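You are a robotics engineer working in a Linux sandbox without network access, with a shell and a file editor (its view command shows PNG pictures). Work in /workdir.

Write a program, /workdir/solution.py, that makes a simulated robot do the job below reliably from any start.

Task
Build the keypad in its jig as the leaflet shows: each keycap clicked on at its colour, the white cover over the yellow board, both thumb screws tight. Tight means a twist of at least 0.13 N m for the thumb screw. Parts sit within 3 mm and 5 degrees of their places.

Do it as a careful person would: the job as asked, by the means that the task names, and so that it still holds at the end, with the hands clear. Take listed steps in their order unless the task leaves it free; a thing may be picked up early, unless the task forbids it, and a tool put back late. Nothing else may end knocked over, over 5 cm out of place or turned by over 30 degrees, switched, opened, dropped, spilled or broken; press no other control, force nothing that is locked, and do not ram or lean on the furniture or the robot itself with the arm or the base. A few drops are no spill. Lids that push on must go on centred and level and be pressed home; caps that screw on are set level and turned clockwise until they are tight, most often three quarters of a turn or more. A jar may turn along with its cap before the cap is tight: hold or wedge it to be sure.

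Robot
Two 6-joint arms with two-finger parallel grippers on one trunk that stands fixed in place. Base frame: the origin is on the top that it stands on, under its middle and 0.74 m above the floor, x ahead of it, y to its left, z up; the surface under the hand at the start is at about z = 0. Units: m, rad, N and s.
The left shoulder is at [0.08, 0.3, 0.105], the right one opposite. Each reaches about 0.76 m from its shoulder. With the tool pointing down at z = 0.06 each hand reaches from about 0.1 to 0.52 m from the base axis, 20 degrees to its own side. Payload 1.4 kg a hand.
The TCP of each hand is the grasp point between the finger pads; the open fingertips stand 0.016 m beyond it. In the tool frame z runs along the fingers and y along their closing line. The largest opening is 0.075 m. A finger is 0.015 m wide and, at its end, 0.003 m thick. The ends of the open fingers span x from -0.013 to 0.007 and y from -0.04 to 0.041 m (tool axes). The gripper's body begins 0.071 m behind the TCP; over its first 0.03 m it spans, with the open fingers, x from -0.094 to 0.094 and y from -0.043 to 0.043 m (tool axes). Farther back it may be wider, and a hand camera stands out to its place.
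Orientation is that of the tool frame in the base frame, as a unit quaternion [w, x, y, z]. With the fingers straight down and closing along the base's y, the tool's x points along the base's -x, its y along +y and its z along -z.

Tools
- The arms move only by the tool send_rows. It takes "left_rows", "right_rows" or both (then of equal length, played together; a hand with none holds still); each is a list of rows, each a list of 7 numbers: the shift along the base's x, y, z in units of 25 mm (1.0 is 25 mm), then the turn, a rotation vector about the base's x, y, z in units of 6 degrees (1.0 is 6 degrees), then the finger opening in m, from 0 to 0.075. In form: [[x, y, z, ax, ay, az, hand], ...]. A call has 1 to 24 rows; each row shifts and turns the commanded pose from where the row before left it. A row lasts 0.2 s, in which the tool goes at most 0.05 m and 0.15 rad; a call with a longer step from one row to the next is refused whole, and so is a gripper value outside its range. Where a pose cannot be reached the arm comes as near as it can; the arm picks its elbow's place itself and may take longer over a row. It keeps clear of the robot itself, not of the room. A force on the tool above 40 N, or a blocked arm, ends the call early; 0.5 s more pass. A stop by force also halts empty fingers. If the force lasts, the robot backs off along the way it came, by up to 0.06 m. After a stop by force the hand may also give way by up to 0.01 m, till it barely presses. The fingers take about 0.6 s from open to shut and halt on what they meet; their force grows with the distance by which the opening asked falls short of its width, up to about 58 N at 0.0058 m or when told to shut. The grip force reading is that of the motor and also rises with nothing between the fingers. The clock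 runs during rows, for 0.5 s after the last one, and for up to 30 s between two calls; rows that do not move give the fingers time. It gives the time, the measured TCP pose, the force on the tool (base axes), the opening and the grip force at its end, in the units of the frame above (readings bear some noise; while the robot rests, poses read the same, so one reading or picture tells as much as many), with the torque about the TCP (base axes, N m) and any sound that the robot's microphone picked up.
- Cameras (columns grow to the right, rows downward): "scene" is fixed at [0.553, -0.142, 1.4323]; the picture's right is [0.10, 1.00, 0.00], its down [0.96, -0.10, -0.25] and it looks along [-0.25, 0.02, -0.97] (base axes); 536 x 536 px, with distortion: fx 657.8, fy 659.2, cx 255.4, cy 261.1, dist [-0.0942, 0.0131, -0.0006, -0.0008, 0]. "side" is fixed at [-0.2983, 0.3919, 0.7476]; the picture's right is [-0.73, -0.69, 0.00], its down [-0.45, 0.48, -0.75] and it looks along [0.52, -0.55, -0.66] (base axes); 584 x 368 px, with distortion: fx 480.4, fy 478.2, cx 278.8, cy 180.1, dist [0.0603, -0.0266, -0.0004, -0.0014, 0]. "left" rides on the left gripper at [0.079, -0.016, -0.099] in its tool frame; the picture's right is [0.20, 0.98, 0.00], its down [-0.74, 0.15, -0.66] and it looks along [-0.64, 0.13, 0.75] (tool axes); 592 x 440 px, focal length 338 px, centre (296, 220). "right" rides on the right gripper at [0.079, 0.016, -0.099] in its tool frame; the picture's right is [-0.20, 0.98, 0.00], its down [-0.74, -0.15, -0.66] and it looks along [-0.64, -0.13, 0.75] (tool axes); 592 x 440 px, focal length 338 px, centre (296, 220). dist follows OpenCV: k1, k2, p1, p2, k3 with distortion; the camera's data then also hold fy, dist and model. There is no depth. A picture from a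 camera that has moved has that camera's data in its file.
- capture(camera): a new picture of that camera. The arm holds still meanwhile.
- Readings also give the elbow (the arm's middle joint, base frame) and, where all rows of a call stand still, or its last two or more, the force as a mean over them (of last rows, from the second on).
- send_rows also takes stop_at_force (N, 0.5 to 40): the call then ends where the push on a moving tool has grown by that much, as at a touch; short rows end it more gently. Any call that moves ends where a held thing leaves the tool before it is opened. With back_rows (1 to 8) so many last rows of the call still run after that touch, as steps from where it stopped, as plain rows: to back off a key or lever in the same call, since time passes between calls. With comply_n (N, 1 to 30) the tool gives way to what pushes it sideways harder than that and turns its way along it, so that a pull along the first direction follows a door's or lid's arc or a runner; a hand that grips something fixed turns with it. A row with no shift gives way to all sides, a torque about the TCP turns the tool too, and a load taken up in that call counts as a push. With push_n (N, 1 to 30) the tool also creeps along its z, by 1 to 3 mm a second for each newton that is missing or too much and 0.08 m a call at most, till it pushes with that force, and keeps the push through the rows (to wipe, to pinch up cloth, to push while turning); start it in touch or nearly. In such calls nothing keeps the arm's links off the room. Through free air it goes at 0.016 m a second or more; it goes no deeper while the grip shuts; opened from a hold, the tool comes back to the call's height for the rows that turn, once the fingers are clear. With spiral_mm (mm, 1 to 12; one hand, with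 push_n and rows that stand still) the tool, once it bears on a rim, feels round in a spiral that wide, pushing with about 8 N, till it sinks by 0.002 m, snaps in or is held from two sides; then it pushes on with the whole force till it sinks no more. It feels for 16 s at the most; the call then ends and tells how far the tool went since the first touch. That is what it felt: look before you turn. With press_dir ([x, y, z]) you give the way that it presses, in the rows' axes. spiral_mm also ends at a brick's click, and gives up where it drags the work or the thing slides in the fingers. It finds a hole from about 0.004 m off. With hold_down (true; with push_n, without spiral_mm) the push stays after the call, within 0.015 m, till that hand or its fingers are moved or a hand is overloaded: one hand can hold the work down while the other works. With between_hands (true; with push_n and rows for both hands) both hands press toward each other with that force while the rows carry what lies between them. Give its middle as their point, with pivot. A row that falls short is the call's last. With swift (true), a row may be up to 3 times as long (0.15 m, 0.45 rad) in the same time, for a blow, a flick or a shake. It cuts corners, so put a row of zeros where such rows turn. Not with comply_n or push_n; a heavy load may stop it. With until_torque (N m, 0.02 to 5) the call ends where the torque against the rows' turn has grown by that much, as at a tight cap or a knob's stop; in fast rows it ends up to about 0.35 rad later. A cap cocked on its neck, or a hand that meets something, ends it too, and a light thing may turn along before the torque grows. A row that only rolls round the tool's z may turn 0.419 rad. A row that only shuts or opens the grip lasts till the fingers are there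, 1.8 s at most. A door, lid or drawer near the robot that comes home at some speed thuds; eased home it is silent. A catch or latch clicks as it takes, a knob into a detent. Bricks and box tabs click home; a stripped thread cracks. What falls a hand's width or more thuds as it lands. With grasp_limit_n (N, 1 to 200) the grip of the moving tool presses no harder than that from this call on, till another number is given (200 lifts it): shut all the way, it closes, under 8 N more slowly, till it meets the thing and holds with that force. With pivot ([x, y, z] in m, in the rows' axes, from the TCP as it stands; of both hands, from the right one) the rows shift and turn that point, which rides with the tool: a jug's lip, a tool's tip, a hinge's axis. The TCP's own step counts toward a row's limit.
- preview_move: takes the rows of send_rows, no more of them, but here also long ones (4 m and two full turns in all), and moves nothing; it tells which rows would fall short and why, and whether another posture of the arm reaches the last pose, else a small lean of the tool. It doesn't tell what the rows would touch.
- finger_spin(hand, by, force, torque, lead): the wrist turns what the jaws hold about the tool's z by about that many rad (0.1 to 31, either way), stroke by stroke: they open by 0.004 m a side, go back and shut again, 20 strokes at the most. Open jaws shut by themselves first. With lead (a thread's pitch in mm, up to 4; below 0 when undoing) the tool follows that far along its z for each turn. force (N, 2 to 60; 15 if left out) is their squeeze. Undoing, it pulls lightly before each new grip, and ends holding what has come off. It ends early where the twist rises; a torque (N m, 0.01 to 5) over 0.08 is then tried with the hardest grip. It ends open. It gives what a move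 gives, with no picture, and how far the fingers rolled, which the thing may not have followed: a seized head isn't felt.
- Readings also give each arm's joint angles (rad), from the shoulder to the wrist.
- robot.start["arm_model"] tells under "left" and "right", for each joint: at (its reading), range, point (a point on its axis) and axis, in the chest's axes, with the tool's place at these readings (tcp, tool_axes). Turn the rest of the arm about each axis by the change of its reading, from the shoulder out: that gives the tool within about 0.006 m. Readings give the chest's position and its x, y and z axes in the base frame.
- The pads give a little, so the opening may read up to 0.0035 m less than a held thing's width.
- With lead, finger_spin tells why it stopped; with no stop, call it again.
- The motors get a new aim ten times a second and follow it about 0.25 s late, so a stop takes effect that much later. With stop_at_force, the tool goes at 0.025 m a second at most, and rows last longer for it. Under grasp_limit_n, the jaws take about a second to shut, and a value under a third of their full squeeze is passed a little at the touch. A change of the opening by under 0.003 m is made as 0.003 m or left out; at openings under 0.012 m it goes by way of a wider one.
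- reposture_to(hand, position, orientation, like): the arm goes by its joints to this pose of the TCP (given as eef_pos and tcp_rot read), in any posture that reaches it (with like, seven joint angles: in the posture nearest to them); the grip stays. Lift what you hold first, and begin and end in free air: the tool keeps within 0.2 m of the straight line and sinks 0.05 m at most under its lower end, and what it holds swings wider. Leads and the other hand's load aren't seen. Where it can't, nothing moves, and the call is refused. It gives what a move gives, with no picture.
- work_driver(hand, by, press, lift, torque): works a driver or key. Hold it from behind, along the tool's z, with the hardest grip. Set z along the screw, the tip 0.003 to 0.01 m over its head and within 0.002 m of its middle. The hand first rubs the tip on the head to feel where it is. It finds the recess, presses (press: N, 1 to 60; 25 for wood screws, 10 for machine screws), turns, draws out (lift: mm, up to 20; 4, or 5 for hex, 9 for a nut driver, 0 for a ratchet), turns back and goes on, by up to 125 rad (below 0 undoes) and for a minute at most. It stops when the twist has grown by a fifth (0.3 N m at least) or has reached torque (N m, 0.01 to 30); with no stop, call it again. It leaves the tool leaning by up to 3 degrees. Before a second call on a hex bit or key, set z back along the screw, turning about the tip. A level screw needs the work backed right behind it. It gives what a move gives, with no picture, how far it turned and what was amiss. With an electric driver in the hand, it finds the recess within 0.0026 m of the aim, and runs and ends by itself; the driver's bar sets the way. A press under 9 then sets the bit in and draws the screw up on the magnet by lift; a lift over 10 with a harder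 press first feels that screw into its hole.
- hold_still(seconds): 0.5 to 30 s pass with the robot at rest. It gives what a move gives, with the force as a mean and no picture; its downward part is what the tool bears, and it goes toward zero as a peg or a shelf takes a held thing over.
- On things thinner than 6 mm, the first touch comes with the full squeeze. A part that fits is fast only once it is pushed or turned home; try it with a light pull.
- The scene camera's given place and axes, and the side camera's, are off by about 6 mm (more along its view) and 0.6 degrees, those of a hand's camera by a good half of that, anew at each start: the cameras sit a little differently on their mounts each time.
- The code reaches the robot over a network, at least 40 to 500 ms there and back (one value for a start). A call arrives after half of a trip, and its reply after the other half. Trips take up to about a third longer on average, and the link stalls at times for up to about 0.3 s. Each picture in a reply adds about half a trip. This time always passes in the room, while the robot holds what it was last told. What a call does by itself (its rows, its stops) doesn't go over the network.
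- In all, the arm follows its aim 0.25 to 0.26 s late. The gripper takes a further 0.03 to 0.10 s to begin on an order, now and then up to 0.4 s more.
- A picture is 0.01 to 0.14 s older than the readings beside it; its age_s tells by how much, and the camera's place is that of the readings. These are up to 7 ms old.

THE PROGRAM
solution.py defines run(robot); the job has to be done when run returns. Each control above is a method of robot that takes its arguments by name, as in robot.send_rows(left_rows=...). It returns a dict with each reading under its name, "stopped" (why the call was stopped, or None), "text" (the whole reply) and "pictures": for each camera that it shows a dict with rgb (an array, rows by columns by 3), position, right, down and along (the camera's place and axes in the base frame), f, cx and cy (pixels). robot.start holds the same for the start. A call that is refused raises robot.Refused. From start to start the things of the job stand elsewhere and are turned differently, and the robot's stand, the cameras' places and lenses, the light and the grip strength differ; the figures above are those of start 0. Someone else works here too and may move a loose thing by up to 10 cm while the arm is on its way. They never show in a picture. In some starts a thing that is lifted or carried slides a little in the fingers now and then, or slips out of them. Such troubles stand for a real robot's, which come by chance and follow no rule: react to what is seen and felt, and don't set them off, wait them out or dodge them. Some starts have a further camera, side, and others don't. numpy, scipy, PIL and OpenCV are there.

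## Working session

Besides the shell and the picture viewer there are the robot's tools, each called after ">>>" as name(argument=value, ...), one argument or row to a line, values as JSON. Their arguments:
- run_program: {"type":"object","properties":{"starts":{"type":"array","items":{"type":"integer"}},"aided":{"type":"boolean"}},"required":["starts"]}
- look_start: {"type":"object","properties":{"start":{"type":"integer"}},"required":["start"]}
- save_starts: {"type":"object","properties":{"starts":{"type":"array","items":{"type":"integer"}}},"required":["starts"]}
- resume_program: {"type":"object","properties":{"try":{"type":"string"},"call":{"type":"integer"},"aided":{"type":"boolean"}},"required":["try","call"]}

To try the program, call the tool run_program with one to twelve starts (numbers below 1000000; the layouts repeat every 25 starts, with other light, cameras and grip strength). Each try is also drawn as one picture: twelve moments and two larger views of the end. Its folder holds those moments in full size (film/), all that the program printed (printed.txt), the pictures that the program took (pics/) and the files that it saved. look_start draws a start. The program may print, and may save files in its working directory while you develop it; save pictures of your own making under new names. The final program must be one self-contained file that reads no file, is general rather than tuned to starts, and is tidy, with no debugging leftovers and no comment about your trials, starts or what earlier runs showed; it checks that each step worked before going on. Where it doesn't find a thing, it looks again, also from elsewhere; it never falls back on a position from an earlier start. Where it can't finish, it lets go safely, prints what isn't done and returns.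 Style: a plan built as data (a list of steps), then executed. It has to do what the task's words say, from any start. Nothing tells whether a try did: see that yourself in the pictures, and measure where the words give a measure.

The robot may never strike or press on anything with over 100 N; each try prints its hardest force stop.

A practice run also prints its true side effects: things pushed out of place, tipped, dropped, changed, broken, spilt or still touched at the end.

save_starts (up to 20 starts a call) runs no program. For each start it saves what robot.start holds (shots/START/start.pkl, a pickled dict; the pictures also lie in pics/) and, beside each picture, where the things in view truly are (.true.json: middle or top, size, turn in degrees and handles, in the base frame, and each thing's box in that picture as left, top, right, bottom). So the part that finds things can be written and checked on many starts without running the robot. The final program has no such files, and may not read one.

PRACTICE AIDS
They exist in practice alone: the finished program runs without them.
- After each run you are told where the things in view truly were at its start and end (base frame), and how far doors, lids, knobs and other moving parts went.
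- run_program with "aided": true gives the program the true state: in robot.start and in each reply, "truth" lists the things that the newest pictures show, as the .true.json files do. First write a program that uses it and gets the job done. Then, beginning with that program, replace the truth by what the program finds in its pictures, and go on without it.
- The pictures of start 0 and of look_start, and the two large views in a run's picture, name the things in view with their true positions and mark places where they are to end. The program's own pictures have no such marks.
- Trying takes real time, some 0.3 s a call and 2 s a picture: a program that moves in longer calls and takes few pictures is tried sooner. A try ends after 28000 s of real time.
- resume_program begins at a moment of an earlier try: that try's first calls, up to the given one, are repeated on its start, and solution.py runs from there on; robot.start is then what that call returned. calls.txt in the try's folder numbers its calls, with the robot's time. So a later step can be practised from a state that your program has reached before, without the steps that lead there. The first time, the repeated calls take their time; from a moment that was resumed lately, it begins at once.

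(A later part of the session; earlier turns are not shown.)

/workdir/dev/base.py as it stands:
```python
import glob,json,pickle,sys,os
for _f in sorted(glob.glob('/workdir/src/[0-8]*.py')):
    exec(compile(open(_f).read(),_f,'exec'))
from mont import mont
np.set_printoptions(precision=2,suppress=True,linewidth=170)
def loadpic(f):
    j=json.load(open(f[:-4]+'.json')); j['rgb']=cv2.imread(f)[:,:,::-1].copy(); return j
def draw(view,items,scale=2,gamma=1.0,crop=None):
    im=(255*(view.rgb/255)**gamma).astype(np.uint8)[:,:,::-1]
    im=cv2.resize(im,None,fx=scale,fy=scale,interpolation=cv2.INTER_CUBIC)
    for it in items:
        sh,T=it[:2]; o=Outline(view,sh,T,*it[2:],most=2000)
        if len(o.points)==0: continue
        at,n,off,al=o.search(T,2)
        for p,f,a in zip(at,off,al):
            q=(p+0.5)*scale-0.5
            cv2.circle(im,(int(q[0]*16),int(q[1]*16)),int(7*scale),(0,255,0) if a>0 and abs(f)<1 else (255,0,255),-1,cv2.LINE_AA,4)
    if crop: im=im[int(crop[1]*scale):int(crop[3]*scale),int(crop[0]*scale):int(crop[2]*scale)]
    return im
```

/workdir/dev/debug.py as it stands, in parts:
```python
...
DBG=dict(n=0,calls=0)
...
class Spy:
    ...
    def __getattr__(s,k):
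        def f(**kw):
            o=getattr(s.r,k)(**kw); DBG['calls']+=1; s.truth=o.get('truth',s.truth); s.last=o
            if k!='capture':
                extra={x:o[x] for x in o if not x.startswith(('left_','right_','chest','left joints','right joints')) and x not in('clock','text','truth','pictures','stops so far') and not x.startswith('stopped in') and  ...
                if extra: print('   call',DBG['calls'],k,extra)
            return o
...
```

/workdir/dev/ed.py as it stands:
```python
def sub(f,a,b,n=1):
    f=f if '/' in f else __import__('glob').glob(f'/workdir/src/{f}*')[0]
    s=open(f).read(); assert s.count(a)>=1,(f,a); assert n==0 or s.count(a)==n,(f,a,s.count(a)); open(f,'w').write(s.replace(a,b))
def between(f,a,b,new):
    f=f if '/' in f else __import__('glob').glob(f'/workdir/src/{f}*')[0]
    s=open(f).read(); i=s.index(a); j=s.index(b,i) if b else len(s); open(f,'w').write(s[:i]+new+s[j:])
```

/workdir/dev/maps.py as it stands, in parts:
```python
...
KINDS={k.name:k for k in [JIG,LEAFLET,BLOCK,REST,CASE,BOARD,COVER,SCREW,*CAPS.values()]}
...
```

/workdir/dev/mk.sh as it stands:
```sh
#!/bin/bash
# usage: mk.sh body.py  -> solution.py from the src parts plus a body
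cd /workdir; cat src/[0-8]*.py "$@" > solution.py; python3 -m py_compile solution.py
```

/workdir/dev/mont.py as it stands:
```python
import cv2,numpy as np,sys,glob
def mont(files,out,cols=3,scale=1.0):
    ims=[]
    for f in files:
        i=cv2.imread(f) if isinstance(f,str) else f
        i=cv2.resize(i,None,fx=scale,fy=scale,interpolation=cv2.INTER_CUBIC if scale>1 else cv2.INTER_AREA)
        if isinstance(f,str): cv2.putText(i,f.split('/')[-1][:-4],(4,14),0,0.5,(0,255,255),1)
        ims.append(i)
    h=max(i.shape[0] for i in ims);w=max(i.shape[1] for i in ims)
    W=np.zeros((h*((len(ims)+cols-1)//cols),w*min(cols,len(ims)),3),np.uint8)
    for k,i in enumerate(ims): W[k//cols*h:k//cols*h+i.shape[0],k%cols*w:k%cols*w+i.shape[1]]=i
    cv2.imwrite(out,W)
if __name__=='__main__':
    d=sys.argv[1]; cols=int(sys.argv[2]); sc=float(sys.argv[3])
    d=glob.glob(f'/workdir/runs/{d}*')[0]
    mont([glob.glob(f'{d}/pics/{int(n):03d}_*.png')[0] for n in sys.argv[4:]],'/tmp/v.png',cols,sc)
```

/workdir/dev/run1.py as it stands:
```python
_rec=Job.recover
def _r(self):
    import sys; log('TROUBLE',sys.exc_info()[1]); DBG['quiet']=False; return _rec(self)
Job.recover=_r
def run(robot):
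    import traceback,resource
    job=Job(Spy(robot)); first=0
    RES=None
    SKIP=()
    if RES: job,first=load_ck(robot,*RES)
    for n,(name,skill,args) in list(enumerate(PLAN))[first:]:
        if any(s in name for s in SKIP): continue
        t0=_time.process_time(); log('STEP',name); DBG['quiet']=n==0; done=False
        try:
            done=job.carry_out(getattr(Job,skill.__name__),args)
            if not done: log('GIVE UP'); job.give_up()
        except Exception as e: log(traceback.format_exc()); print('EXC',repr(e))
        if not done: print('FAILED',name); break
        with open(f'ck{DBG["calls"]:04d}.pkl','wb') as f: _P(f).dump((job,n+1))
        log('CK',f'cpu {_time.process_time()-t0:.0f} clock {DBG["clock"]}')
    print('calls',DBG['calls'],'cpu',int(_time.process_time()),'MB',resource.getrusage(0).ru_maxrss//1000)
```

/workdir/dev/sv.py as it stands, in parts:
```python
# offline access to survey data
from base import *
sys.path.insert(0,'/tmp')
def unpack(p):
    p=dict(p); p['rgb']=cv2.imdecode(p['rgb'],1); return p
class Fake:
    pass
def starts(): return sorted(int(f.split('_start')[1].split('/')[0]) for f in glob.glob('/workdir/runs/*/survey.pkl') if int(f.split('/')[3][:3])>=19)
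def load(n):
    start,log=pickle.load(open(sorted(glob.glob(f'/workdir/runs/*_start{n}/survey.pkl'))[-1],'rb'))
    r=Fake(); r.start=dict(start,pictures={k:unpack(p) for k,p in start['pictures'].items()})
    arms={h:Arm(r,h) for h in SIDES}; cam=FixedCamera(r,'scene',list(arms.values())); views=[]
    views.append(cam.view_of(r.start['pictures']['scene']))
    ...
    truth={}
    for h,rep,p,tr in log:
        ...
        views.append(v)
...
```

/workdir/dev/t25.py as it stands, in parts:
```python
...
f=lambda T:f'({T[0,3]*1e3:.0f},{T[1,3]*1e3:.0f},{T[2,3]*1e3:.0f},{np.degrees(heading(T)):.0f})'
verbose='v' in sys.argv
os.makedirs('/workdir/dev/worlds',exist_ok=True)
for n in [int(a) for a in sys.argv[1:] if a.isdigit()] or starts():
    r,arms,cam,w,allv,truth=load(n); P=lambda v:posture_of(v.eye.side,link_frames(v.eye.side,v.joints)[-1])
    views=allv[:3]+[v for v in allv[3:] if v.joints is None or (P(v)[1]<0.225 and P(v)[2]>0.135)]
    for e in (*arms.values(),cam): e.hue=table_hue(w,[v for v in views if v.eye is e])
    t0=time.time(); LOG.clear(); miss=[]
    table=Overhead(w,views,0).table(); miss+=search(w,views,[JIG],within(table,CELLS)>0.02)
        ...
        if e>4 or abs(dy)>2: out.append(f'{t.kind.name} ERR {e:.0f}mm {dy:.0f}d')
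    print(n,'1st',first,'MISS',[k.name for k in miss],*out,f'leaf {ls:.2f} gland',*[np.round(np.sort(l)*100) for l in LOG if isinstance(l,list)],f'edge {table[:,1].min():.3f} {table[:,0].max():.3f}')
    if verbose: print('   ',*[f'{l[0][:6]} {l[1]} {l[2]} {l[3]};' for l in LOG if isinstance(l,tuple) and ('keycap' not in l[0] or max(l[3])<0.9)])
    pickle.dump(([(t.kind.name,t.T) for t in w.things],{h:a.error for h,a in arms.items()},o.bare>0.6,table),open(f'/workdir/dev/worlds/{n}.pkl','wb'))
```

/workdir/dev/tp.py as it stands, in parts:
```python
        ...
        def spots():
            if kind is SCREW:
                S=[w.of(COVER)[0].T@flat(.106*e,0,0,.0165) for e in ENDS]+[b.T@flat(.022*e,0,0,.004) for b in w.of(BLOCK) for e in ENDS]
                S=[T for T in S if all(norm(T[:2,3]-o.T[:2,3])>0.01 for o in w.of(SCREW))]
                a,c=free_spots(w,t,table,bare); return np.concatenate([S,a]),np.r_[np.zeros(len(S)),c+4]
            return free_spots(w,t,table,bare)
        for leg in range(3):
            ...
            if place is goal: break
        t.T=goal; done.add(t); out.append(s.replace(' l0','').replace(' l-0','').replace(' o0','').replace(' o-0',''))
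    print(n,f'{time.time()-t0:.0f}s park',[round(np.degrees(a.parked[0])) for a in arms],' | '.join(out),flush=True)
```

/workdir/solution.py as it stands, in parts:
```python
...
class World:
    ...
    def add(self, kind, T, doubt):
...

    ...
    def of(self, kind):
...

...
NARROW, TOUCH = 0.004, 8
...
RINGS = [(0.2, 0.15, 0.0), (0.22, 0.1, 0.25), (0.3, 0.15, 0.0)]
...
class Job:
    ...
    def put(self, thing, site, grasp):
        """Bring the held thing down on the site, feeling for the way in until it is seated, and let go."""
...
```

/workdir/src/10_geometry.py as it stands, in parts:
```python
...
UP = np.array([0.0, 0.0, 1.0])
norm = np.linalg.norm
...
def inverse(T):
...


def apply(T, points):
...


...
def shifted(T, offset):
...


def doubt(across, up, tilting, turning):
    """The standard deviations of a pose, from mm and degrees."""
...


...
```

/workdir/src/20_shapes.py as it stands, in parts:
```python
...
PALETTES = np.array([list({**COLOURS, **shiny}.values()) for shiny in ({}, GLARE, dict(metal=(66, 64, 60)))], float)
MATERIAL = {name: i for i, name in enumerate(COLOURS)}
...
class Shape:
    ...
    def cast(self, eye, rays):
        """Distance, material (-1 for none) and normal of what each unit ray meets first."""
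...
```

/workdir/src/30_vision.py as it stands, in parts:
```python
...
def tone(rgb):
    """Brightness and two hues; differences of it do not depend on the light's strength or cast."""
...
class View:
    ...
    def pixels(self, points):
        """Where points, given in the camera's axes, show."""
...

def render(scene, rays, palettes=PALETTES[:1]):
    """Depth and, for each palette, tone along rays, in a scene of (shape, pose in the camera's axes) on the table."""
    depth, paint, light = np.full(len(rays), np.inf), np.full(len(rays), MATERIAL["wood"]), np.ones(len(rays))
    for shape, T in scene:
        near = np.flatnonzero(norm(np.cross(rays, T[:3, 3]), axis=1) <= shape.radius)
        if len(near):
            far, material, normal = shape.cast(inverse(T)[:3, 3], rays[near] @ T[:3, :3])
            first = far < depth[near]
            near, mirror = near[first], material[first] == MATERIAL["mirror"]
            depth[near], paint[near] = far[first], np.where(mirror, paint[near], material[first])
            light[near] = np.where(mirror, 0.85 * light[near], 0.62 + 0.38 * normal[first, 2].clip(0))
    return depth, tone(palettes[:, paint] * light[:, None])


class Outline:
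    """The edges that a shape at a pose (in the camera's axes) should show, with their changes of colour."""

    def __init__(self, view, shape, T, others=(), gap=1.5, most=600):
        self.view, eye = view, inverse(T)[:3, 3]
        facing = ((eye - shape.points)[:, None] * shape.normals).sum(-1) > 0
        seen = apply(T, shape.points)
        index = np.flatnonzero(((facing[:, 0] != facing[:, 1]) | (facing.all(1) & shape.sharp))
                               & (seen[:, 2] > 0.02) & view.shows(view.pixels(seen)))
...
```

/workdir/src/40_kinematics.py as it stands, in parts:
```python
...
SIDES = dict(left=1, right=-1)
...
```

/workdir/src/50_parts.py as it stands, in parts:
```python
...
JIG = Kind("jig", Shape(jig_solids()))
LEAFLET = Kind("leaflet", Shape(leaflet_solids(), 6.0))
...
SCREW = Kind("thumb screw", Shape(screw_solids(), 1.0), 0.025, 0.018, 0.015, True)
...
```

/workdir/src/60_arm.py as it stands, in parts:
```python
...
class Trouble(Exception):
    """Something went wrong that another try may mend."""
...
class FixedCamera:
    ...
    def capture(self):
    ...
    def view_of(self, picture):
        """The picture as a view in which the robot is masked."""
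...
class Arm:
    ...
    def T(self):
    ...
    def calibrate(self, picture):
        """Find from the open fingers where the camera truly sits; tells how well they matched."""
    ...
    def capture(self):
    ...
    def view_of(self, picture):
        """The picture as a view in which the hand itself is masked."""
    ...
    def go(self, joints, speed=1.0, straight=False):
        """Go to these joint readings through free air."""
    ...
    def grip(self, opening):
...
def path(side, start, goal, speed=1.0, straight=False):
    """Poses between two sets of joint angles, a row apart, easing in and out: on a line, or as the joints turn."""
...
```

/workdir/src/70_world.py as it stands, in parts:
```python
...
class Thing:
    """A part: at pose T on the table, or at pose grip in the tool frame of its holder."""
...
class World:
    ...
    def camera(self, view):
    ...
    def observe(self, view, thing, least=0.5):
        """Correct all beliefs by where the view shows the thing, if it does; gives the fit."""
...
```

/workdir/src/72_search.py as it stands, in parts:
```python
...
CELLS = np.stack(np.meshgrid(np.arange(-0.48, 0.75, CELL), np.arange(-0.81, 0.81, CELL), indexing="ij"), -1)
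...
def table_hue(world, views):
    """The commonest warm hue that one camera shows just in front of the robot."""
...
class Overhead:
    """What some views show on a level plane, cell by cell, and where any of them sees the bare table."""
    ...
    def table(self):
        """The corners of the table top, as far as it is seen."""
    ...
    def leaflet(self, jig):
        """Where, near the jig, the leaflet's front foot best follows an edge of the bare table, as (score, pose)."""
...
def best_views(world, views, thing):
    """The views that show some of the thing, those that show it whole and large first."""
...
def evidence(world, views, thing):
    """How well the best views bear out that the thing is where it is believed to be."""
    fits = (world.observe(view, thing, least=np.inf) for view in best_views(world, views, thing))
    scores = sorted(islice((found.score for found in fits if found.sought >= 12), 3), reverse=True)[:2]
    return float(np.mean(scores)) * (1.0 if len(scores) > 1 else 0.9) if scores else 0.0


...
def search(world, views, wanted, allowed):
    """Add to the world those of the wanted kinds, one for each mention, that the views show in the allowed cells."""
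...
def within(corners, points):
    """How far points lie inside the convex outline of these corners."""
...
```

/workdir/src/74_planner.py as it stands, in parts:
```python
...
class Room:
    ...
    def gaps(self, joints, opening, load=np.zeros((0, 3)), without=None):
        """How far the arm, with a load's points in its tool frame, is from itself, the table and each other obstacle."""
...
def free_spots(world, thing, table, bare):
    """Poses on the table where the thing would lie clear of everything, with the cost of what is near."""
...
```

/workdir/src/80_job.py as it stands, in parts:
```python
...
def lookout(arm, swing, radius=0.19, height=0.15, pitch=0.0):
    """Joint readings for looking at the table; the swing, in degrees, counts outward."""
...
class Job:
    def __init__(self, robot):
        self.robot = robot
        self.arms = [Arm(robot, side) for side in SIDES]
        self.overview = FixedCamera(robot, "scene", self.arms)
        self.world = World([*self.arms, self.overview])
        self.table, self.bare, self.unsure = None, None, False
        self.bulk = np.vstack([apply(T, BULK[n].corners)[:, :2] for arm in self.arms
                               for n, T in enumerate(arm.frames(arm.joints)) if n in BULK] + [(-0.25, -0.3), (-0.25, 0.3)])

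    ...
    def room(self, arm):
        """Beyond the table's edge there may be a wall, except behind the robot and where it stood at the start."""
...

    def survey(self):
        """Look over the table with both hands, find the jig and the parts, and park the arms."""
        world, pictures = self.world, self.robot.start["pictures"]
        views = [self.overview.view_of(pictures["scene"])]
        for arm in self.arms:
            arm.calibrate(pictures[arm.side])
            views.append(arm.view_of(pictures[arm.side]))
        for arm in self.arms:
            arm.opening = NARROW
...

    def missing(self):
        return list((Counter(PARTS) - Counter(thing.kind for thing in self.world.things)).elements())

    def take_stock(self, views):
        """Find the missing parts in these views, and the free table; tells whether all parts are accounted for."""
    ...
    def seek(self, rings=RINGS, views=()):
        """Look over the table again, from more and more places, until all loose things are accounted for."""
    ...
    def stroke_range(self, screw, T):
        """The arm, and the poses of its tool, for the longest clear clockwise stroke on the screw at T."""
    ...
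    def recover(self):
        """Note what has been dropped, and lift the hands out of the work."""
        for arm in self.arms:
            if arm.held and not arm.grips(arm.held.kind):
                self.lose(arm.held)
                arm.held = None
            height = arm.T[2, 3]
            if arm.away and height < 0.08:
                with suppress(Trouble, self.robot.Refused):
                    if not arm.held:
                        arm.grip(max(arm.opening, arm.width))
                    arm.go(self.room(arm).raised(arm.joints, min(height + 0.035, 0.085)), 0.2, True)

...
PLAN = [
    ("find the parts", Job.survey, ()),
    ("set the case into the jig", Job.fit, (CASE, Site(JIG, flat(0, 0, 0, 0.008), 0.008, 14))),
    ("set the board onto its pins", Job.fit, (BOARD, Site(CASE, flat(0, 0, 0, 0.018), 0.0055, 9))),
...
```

```bash
cd /workdir/dev; python3 - <<'EOF'
from ed import *
sub('80','''                    if not arm.held:
                        arm.grip(max(arm.opening, arm.width))
''','')
between('80','    def survey(self):','    def missing(self):','''    def calibrate(self):
        """Find where the hands' cameras truly sit."""
        pictures = self.robot.start["pictures"]
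        self.views = [self.overview.view_of(pictures["scene"])]
        for arm in self.arms:
            arm.calibrate(pictures[arm.side])
            self.views.append(arm.view_of(pictures[arm.side]))
        return True

    def survey(self):
        """Look over the table with both hands, choose where they park, and find the jig and the leaflet."""
        world, views = self.world, self.views
        for arm in self.arms:
            arm.opening = NARROW
            arm.go(lookout(arm, np.degrees(arm.joints[0]) * SIDES[arm.side]))
        for arm in self.arms:
            for swing, radius in ((-82, 0.21), (-58, 0.19), (-30, 0.19), (0, 0.19)):
                arm.go(lookout(arm, swing, radius))
                views.append(arm.capture())
            arm.parked = arm.joints
        for eye in (*self.arms, self.overview):
            eye.hue = table_hue(world, [view for view in views if view.eye is eye])
        self.table = Overhead(world, views, 0).table()
        for arm in self.arms:
            for swing in range(10, 60, 10):
                if self.room(arm).gaps(lookout(arm, swing), 0.03).min() < 0.012:
                    break
                arm.parked = lookout(arm, swing)
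            arm.go(arm.parked)
            views.append(arm.capture())
        views.append(self.overview.capture())
        self.table = Overhead(world, views, 0).table()
        if search(world, views, [JIG], within(self.table, CELLS) > 0.02):
            raise Trouble("the jig is not to be seen")
        overhead = Overhead(world, views, 0)
        self.table = overhead.table()
        world.add(LEAFLET, overhead.leaflet(world.of(JIG)[0])[1], doubt(5, 0.2, 0.05, 1))
        return True

    def find_parts(self):
        if not self.take_stock(self.views):
            self.seek(RINGS[1:], self.views)
        self.views = []
        return True

''')
sub('80','self.table, self.bare, self.unsure = None, None, False','self.views, self.table, self.bare, self.unsure = [], None, None, False')
sub('80','''    ("find the parts", Job.survey, ()),
''','''    ("check the cameras", Job.calibrate, ()),
    ("find the jig", Job.survey, ()),
    ("find the parts", Job.find_parts, ()),
''')
sub('/workdir/dev/run1.py',"DBG['quiet']=n==0","DBG['quiet']=n<3")
sub('/workdir/dev/run1.py',"clock {DBG[\"clock\"]}","clock {DBG.get(\"clock\")}")
EOF
cp -r worlds /tmp/worlds_old; (timeout 570 python3 t25.py $(seq 25 37) > /tmp/t25a.txt 2>&1 &  timeout 570 python3 t25.py $(seq 38 49) > /tmp/t25b.txt 2>&1; wait); cat /tmp/t25a.txt /tmp/t25b.txt | cut -c1-170
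```

```text
Traceback (most recent call last):
  File "/workdir/dev/t25.py", line 10, in <module>
    t0=time.time(); LOG.clear(); miss=[]
                    ^^^
NameError: name 'LOG' is not defined
Traceback (most recent call last):
  File "/workdir/dev/t25.py", line 10, in <module>
    t0=time.time(); LOG.clear(); miss=[]
                    ^^^
NameError: name 'LOG' is not defined
```

```bash
cd /workdir/dev; python3 - <<'EOF'
from ed import *
sub('/workdir/dev/t25.py',"verbose='v' in sys.argv","""verbose='v' in sys.argv
LOG=[]
import base as _b
_ev=_b.evidence
def _e(w,v,t):
    r=_ev(w,v,t); LOG.append((t.kind.name,round(r,2),t.T[:2,3].copy())); return r
_b.evidence=_e""")
s=open('t25.py').read()
i=s.index("    print(n,'1st'"); j=s.index("    pickle.dump")
s=s[:i]+"""    sc=[(l[1],min(norm(l[2]-t.T[:2,3]) for t in w.of(SCREW)+w.of(JIG))<0.012) for l in LOG if l[0]=='thumb screw']
    print(n,'1st',first,'MISS',[k.name for k in miss],*out,'screws',[a for a,b in sc if b],'false',[a for a,b in sc if not b],'caps<.85',[l[1] for l in LOG if 'keycap' in l[0] and l[1]<.85],flush=True)
"""+s[j:]
open('t25.py','w').write(s)
EOF
(timeout 570 python3 t25.py $(seq 25 37) > /tmp/t25a.txt 2>&1 &  timeout 570 python3 t25.py $(seq 38 49) > /tmp/t25b.txt 2>&1; wait); cat /tmp/t25a.txt /tmp/t25b.txt | grep -v -i 'deprec\|th=np' | cut -c1-170
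```

```text
25 1st [] MISS [] leaflet ERR 6mm -1d screws [0.9, 0.91] false [] caps<.85 []
26 1st [] MISS [] black keycap ERR 661mm 0d screws [0.99, 0.86] false [0.24] caps<.85 [0.64, 0.37, 0.64]
27 1st [] MISS [] screws [0.88, 0.88] false [0.26] caps<.85 []
28 1st [] MISS [] screws [0.99, 1.0] false [] caps<.85 []
29 1st [] MISS [] leaflet ERR 8mm -1d screws [0.99, 0.87] false [0.37] caps<.85 []
30 1st [] MISS [] screws [0.99, 0.87] false [] caps<.85 []
31 1st [] MISS [] screws [1.0, 0.91] false [] caps<.85 []
32 1st [] MISS [] screws [0.89, 0.88] false [] caps<.85 []
33 1st [] MISS [] leaflet ERR 12mm 1d screws [0.99, 1.0] false [] caps<.85 []
34 1st [] MISS [] leaflet ERR 6mm 1d screws [0.99, 0.97] false [0.0, 0.28] caps<.85 []
35 1st [] MISS [] screws [0.92, 1.0] false [] caps<.85 []
36 1st [] MISS [] leaflet ERR 7mm -0d screws [0.98, 0.93] false [] caps<.85 []
37 1st [] MISS [] leaflet ERR 7mm 0d screws [1.0, 1.0] false [] caps<.85 []
38 1st [] MISS [] screws [0.79, 0.81] false [] caps<.85 []
39 1st [] MISS [] screws [0.99, 0.66, 0.67] false [0.42, 0.6, 0.41] caps<.85 [0.63]
40 1st [] MISS [] screws [0.93, 0.94] false [] caps<.85 []
41 1st [] MISS [] leaflet ERR 4mm 0d screws [0.98, 0.97] false [] caps<.85 []
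42 1st [] MISS [] screws [0.98, 0.87] false [] caps<.85 []
43 1st [] MISS [] screws [1.0, 0.99] false [] caps<.85 []
44 1st [] MISS [] leaflet ERR 11mm 1d blue keycap ERR 5mm 0d screws [0.99, 0.85] false [] caps<.85 []
45 1st [] MISS [] screws [0.99, 1.0] false [] caps<.85 []
46 1st [] MISS [] leaflet ERR 8mm -0d screws [0.85, 0.79] false [] caps<.85 []
47 1st [] MISS [] screws [0.99, 1.0] false [] caps<.85 []
48 1st [] MISS [] leaflet ERR 13mm 1d thumb screw ERR 191mm 0d screws [0.99, 0.75] false [0.5, 0.45, 0.75, 0.27] caps<.85 []
49 1st [] MISS [] screws [0.89, 0.89] false [] caps<.85 []
```

```bash
cd /workdir/dev; cat > /tmp/a37.py <<'EOF'
import sys; sys.path.insert(0,'/workdir/dev')
from sv import *
from maps import KINDS
rows=[]
for n,name in ((26,'black keycap'),(48,'thumb screw'),(39,'thumb screw')):
    r,arms,cam,w,allv,truth=load(n)
    th,err,bare,table=pickle.load(open(f'/workdir/dev/worlds/{n}.pkl','rb'))
    for h in arms: arms[h].error=err[h]
    print(n,[(T[:2,3]*1e3).round() for k,T in th if k==name],[t['centre'] for t in truth if t['name']==name])
    row=[]
    for k,T in [(k,T) for k,T in th if k==name]:
        t=Thing(KINDS[k],T,None)
        for v in best_views(w,allv,t)[:3]:
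            Tc=inverse(w.camera(v))@T; c=v.pixels(apply(Tc,[(0,0,0.012)]))[0].astype(int)
            im=cv2.copyMakeBorder(draw(v,[(t.kind.shape,Tc)],3,0.8),150,150,150,150,0); row.append(im[c[1]*3:c[1]*3+300,c[0]*3:c[0]*3+300])
        row+= [np.zeros((300,300,3),np.uint8)]*(-len(row)%3)
    rows.append(np.hstack(row))
cv2.imwrite('/tmp/v.png',np.vstack(rows))
EOF
python3 /tmp/a37.py
```

```text
26 [array([ 357., -408.]), array([-61., 322.])] [[0.135, -0.31, 0.008], [0.355, -0.408, 0.008]]
48 [array([ 390., -144.]), array([ 580., -128.])] [[0.38, -0.023, 0.017], [0.396, -0.139, 0.013]]
39 [array([ 381., -132.]), array([441.,  -7.])] [[0.379, -0.129, 0.013], [0.438, -0.003, 0.017]]
```

View /tmp/v.png

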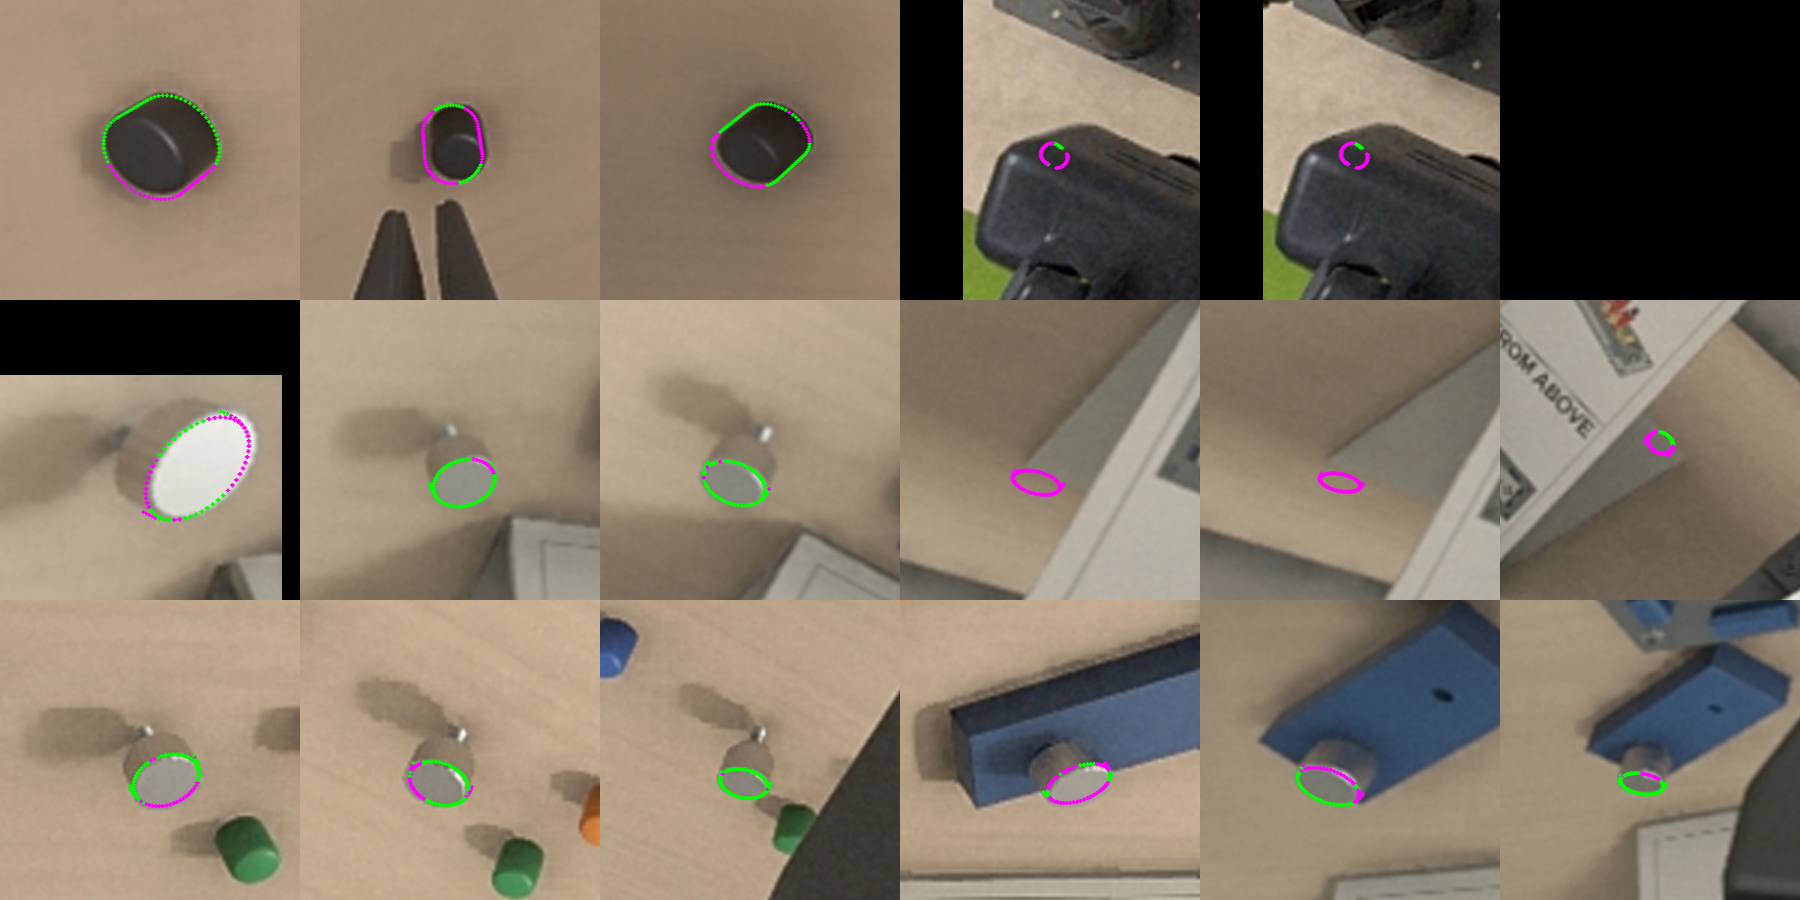

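```bash
cd /workdir/dev; python3 - <<'EOF'
from ed import *
between('30','def render(','class Outline','''def render(scene, rays, palettes=PALETTES[:1]):
    """Depth and the possible tones along rays, in a scene of (shape, pose in the camera's axes) on the table."""
    depth, paint, light = np.full(len(rays), np.inf), np.full(len(rays), MATERIAL["wood"]), np.ones(len(rays))
    behind = paint
    for shape, T in scene:
        near = np.flatnonzero(norm(np.cross(rays, T[:3, 3]), axis=1) <= shape.radius)
        if len(near):
            far, material, normal = shape.cast(inverse(T)[:3, 3], rays[near] @ T[:3, :3])
            first = far < depth[near]
            near = near[first]
            depth[near], paint[near], light[near] = far[first], material[first], 0.62 + 0.38 * normal[first, 2].clip(0)
            behind = np.where(paint == MATERIAL["mirror"], behind, paint)
    mirror = paint == MATERIAL["mirror"]  # It shows what lies behind it, or else the table.
    colours = np.concatenate([palettes[:, each] for each in (behind, paint)[:1 + mirror.any()]])
    return depth, tone(colours * np.where(mirror, 0.85, light)[:, None])


''')
sub('30','    behind = paint\n','    behind = paint.copy()\n')
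sub('72','''    fits = (world.observe(view, thing, least=np.inf) for view in best_views(world, views, thing))
''','''    views = [view for view in views if view.joints is not None or not thing.kind.round]
    fits = (world.observe(view, thing, least=np.inf) for view in best_views(world, views, thing))
''')
sub('72','''"""How well the best views bear out that the thing is where it is believed to be."""''','''"""How well the best views bear out that the thing is where it is believed to be; small things need a hand's camera."""''')
EOF
(timeout 570 python3 t25.py $(seq 25 37) > /tmp/t25a.txt 2>&1 &  timeout 570 python3 t25.py $(seq 38 49) > /tmp/t25b.txt 2>&1; wait); cat /tmp/t25a.txt /tmp/t25b.txt | grep -v -i 'deprec\|th=np' | sed -E 's/leaflet ERR [0-9]+mm -?[0-9]+d//; s/1st \[\] MISS \[\]//; s/caps<.85 \[\]//; s/false \[\]//' | tr -s ' ' | tr '\n' ';'
```

```text
25 screws [0.9, 0.95] ;26 1st ['black keycap'] MISS ['black keycap'] screws [0.99, 0.95] false [0.14] caps<.85 [0.0, 0.0, 0.0, 0.0];27 screws [0.94, 0.95] false [0.49] ;28 screws [0.99, 1.0] ;29 screws [0.97, 0.82] false [0.33] ;30 screws [0.98, 0.96] ;31 screws [1.0, 0.93] ;32 screws [0.95, 0.96] ;33 screws [0.98, 1.0] ;34 screws [0.99, 0.97] false [0.0, 0.0] ;35 screws [0.86, 0.88] ;36 screws [0.98, 0.83] ;37 screws [1.0, 0.99] ;38 screws [0.94, 0.98] ;39 screws [0.99, 0.96] false [0.45] caps<.85 [0.0];40 screws [0.9, 0.75, 0.73] false [0.0] ;41 screws [0.97, 0.97] ;42 screws [0.98, 0.87] ;43 screws [1.0, 0.99] ;44 blue keycap ERR 4mm 0d screws [0.99, 0.91] ;45 screws [0.99, 1.0] ;46 screws [0.95, 0.98] ;47 screws [0.99, 0.88] ;48 screws [0.99, 0.95] false [0.0, 0.45] ;49 screws [0.98, 0.98] ;
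```

```bash
cd /workdir/dev; python3 - <<'EOF'
s=open('tp.py').read()
i=s.index("            if kind is SCREW:"); j=s.index("            return free_spots(w,t,table,bare)")
s=s[:i]+s[j:]
s=s.replace("t.T=goal; done.add(t); out.append(","t.T=goal; done.add(t); ('v' in sys.argv or 'FAIL' in s or (leg and not kind.round) or leg>1 or put.cost>4 or (leg and kind is SCREW)) and out.append(")
s=s.replace("    print(n,f'{time","""    J=Job.__new__(Job); J.world,J.arms,J.table,J.bulk=w,arms,table,walls
    for t in w.of(SCREW):
        try: a,P=J.stroke_range(t,shifted(t.T,-UP*.0015)); out.append(f'{a.side[0]}{len(P)}')
        except Trouble: out.append('NOSTROKE')
    print(n,f'{time""").replace("s park',[round(np.degrees(a.parked[0])) for a in arms],","s',")
open('tp.py','w').write(s)
EOF
(timeout 570 python3 tp.py $(seq 0 12) > /tmp/t25a.txt 2>&1 &  timeout 570 python3 tp.py $(seq 13 24) > /tmp/t25b.txt 2>&1; wait); cat /tmp/t25a.txt /tmp/t25b.txt | cut -c1-260
```

```text
0 9s r11 | r11
1 7s NO black keycap | l11 | r11
2 9s cover: L c0.5 l-10>0.5(400,540,150) L c0.2>0.4 | thumb: R c0.9>0.9(130,0,0) L c0.0>0.1 | r11 | l11
3 11s thumb: R c0.2>0.2(130,0,0) L c0.0>0.1 | l11 | l11
4 14s green: L c3.3 l28>5.5 | l11 | l11
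5 10s thumb: R c4.4 l-36>4.5 | l11 | l11
6 9s r11 | r11
7 9s r11 | r11
8 11s l11 | l11
9 13s cover: L c1.4 l-20>1.4(130,30,105) L c0.0>0.3 | l11 | l11
10 10s cover: L c0.3 l-10>0.4(160,-120,120) R c0.3>0.5 | r11 | r11
11 9s l11 | l11
12 13s l11 | l11
13 12s l11 | l11
14 10s l11 | l11
15 10s l11 | l11
16 24s board: FAIL(-99,-132,79) | cover: FAIL(-347,71,39) | l8 | NOSTROKE
17 10s green: R c2.8 l28>4.2 | l11 | l11
18 9s r11 | r11
19 10s l11 | l11
20 9s l11 | l11
21 11s thumb: R c0.9>0.9(130,0,0) L c0.0>0.1 | l6 | l4
22 15s cover: L c0.4 l-10>0.4(160,-60,105) [4s] L c0.0>0.3 | l11 | l11
23 13s l11 | l11
24 11s l11 | l11
```

```bash
cd /workdir/dev; python3 - <<'EOF'
from ed import *
sub('/workdir/dev/trace.py',"    def f(**kw):\n        try: o=getattr","    def f(**kw):\n        if DBG['calls']>DBG.get('cap',900): raise RuntimeError('call cap')\n        try: o=getattr")
EOF
./mk.sh dev/debug.py dev/trace.py dev/run1.py
```

```text
(no output)
```

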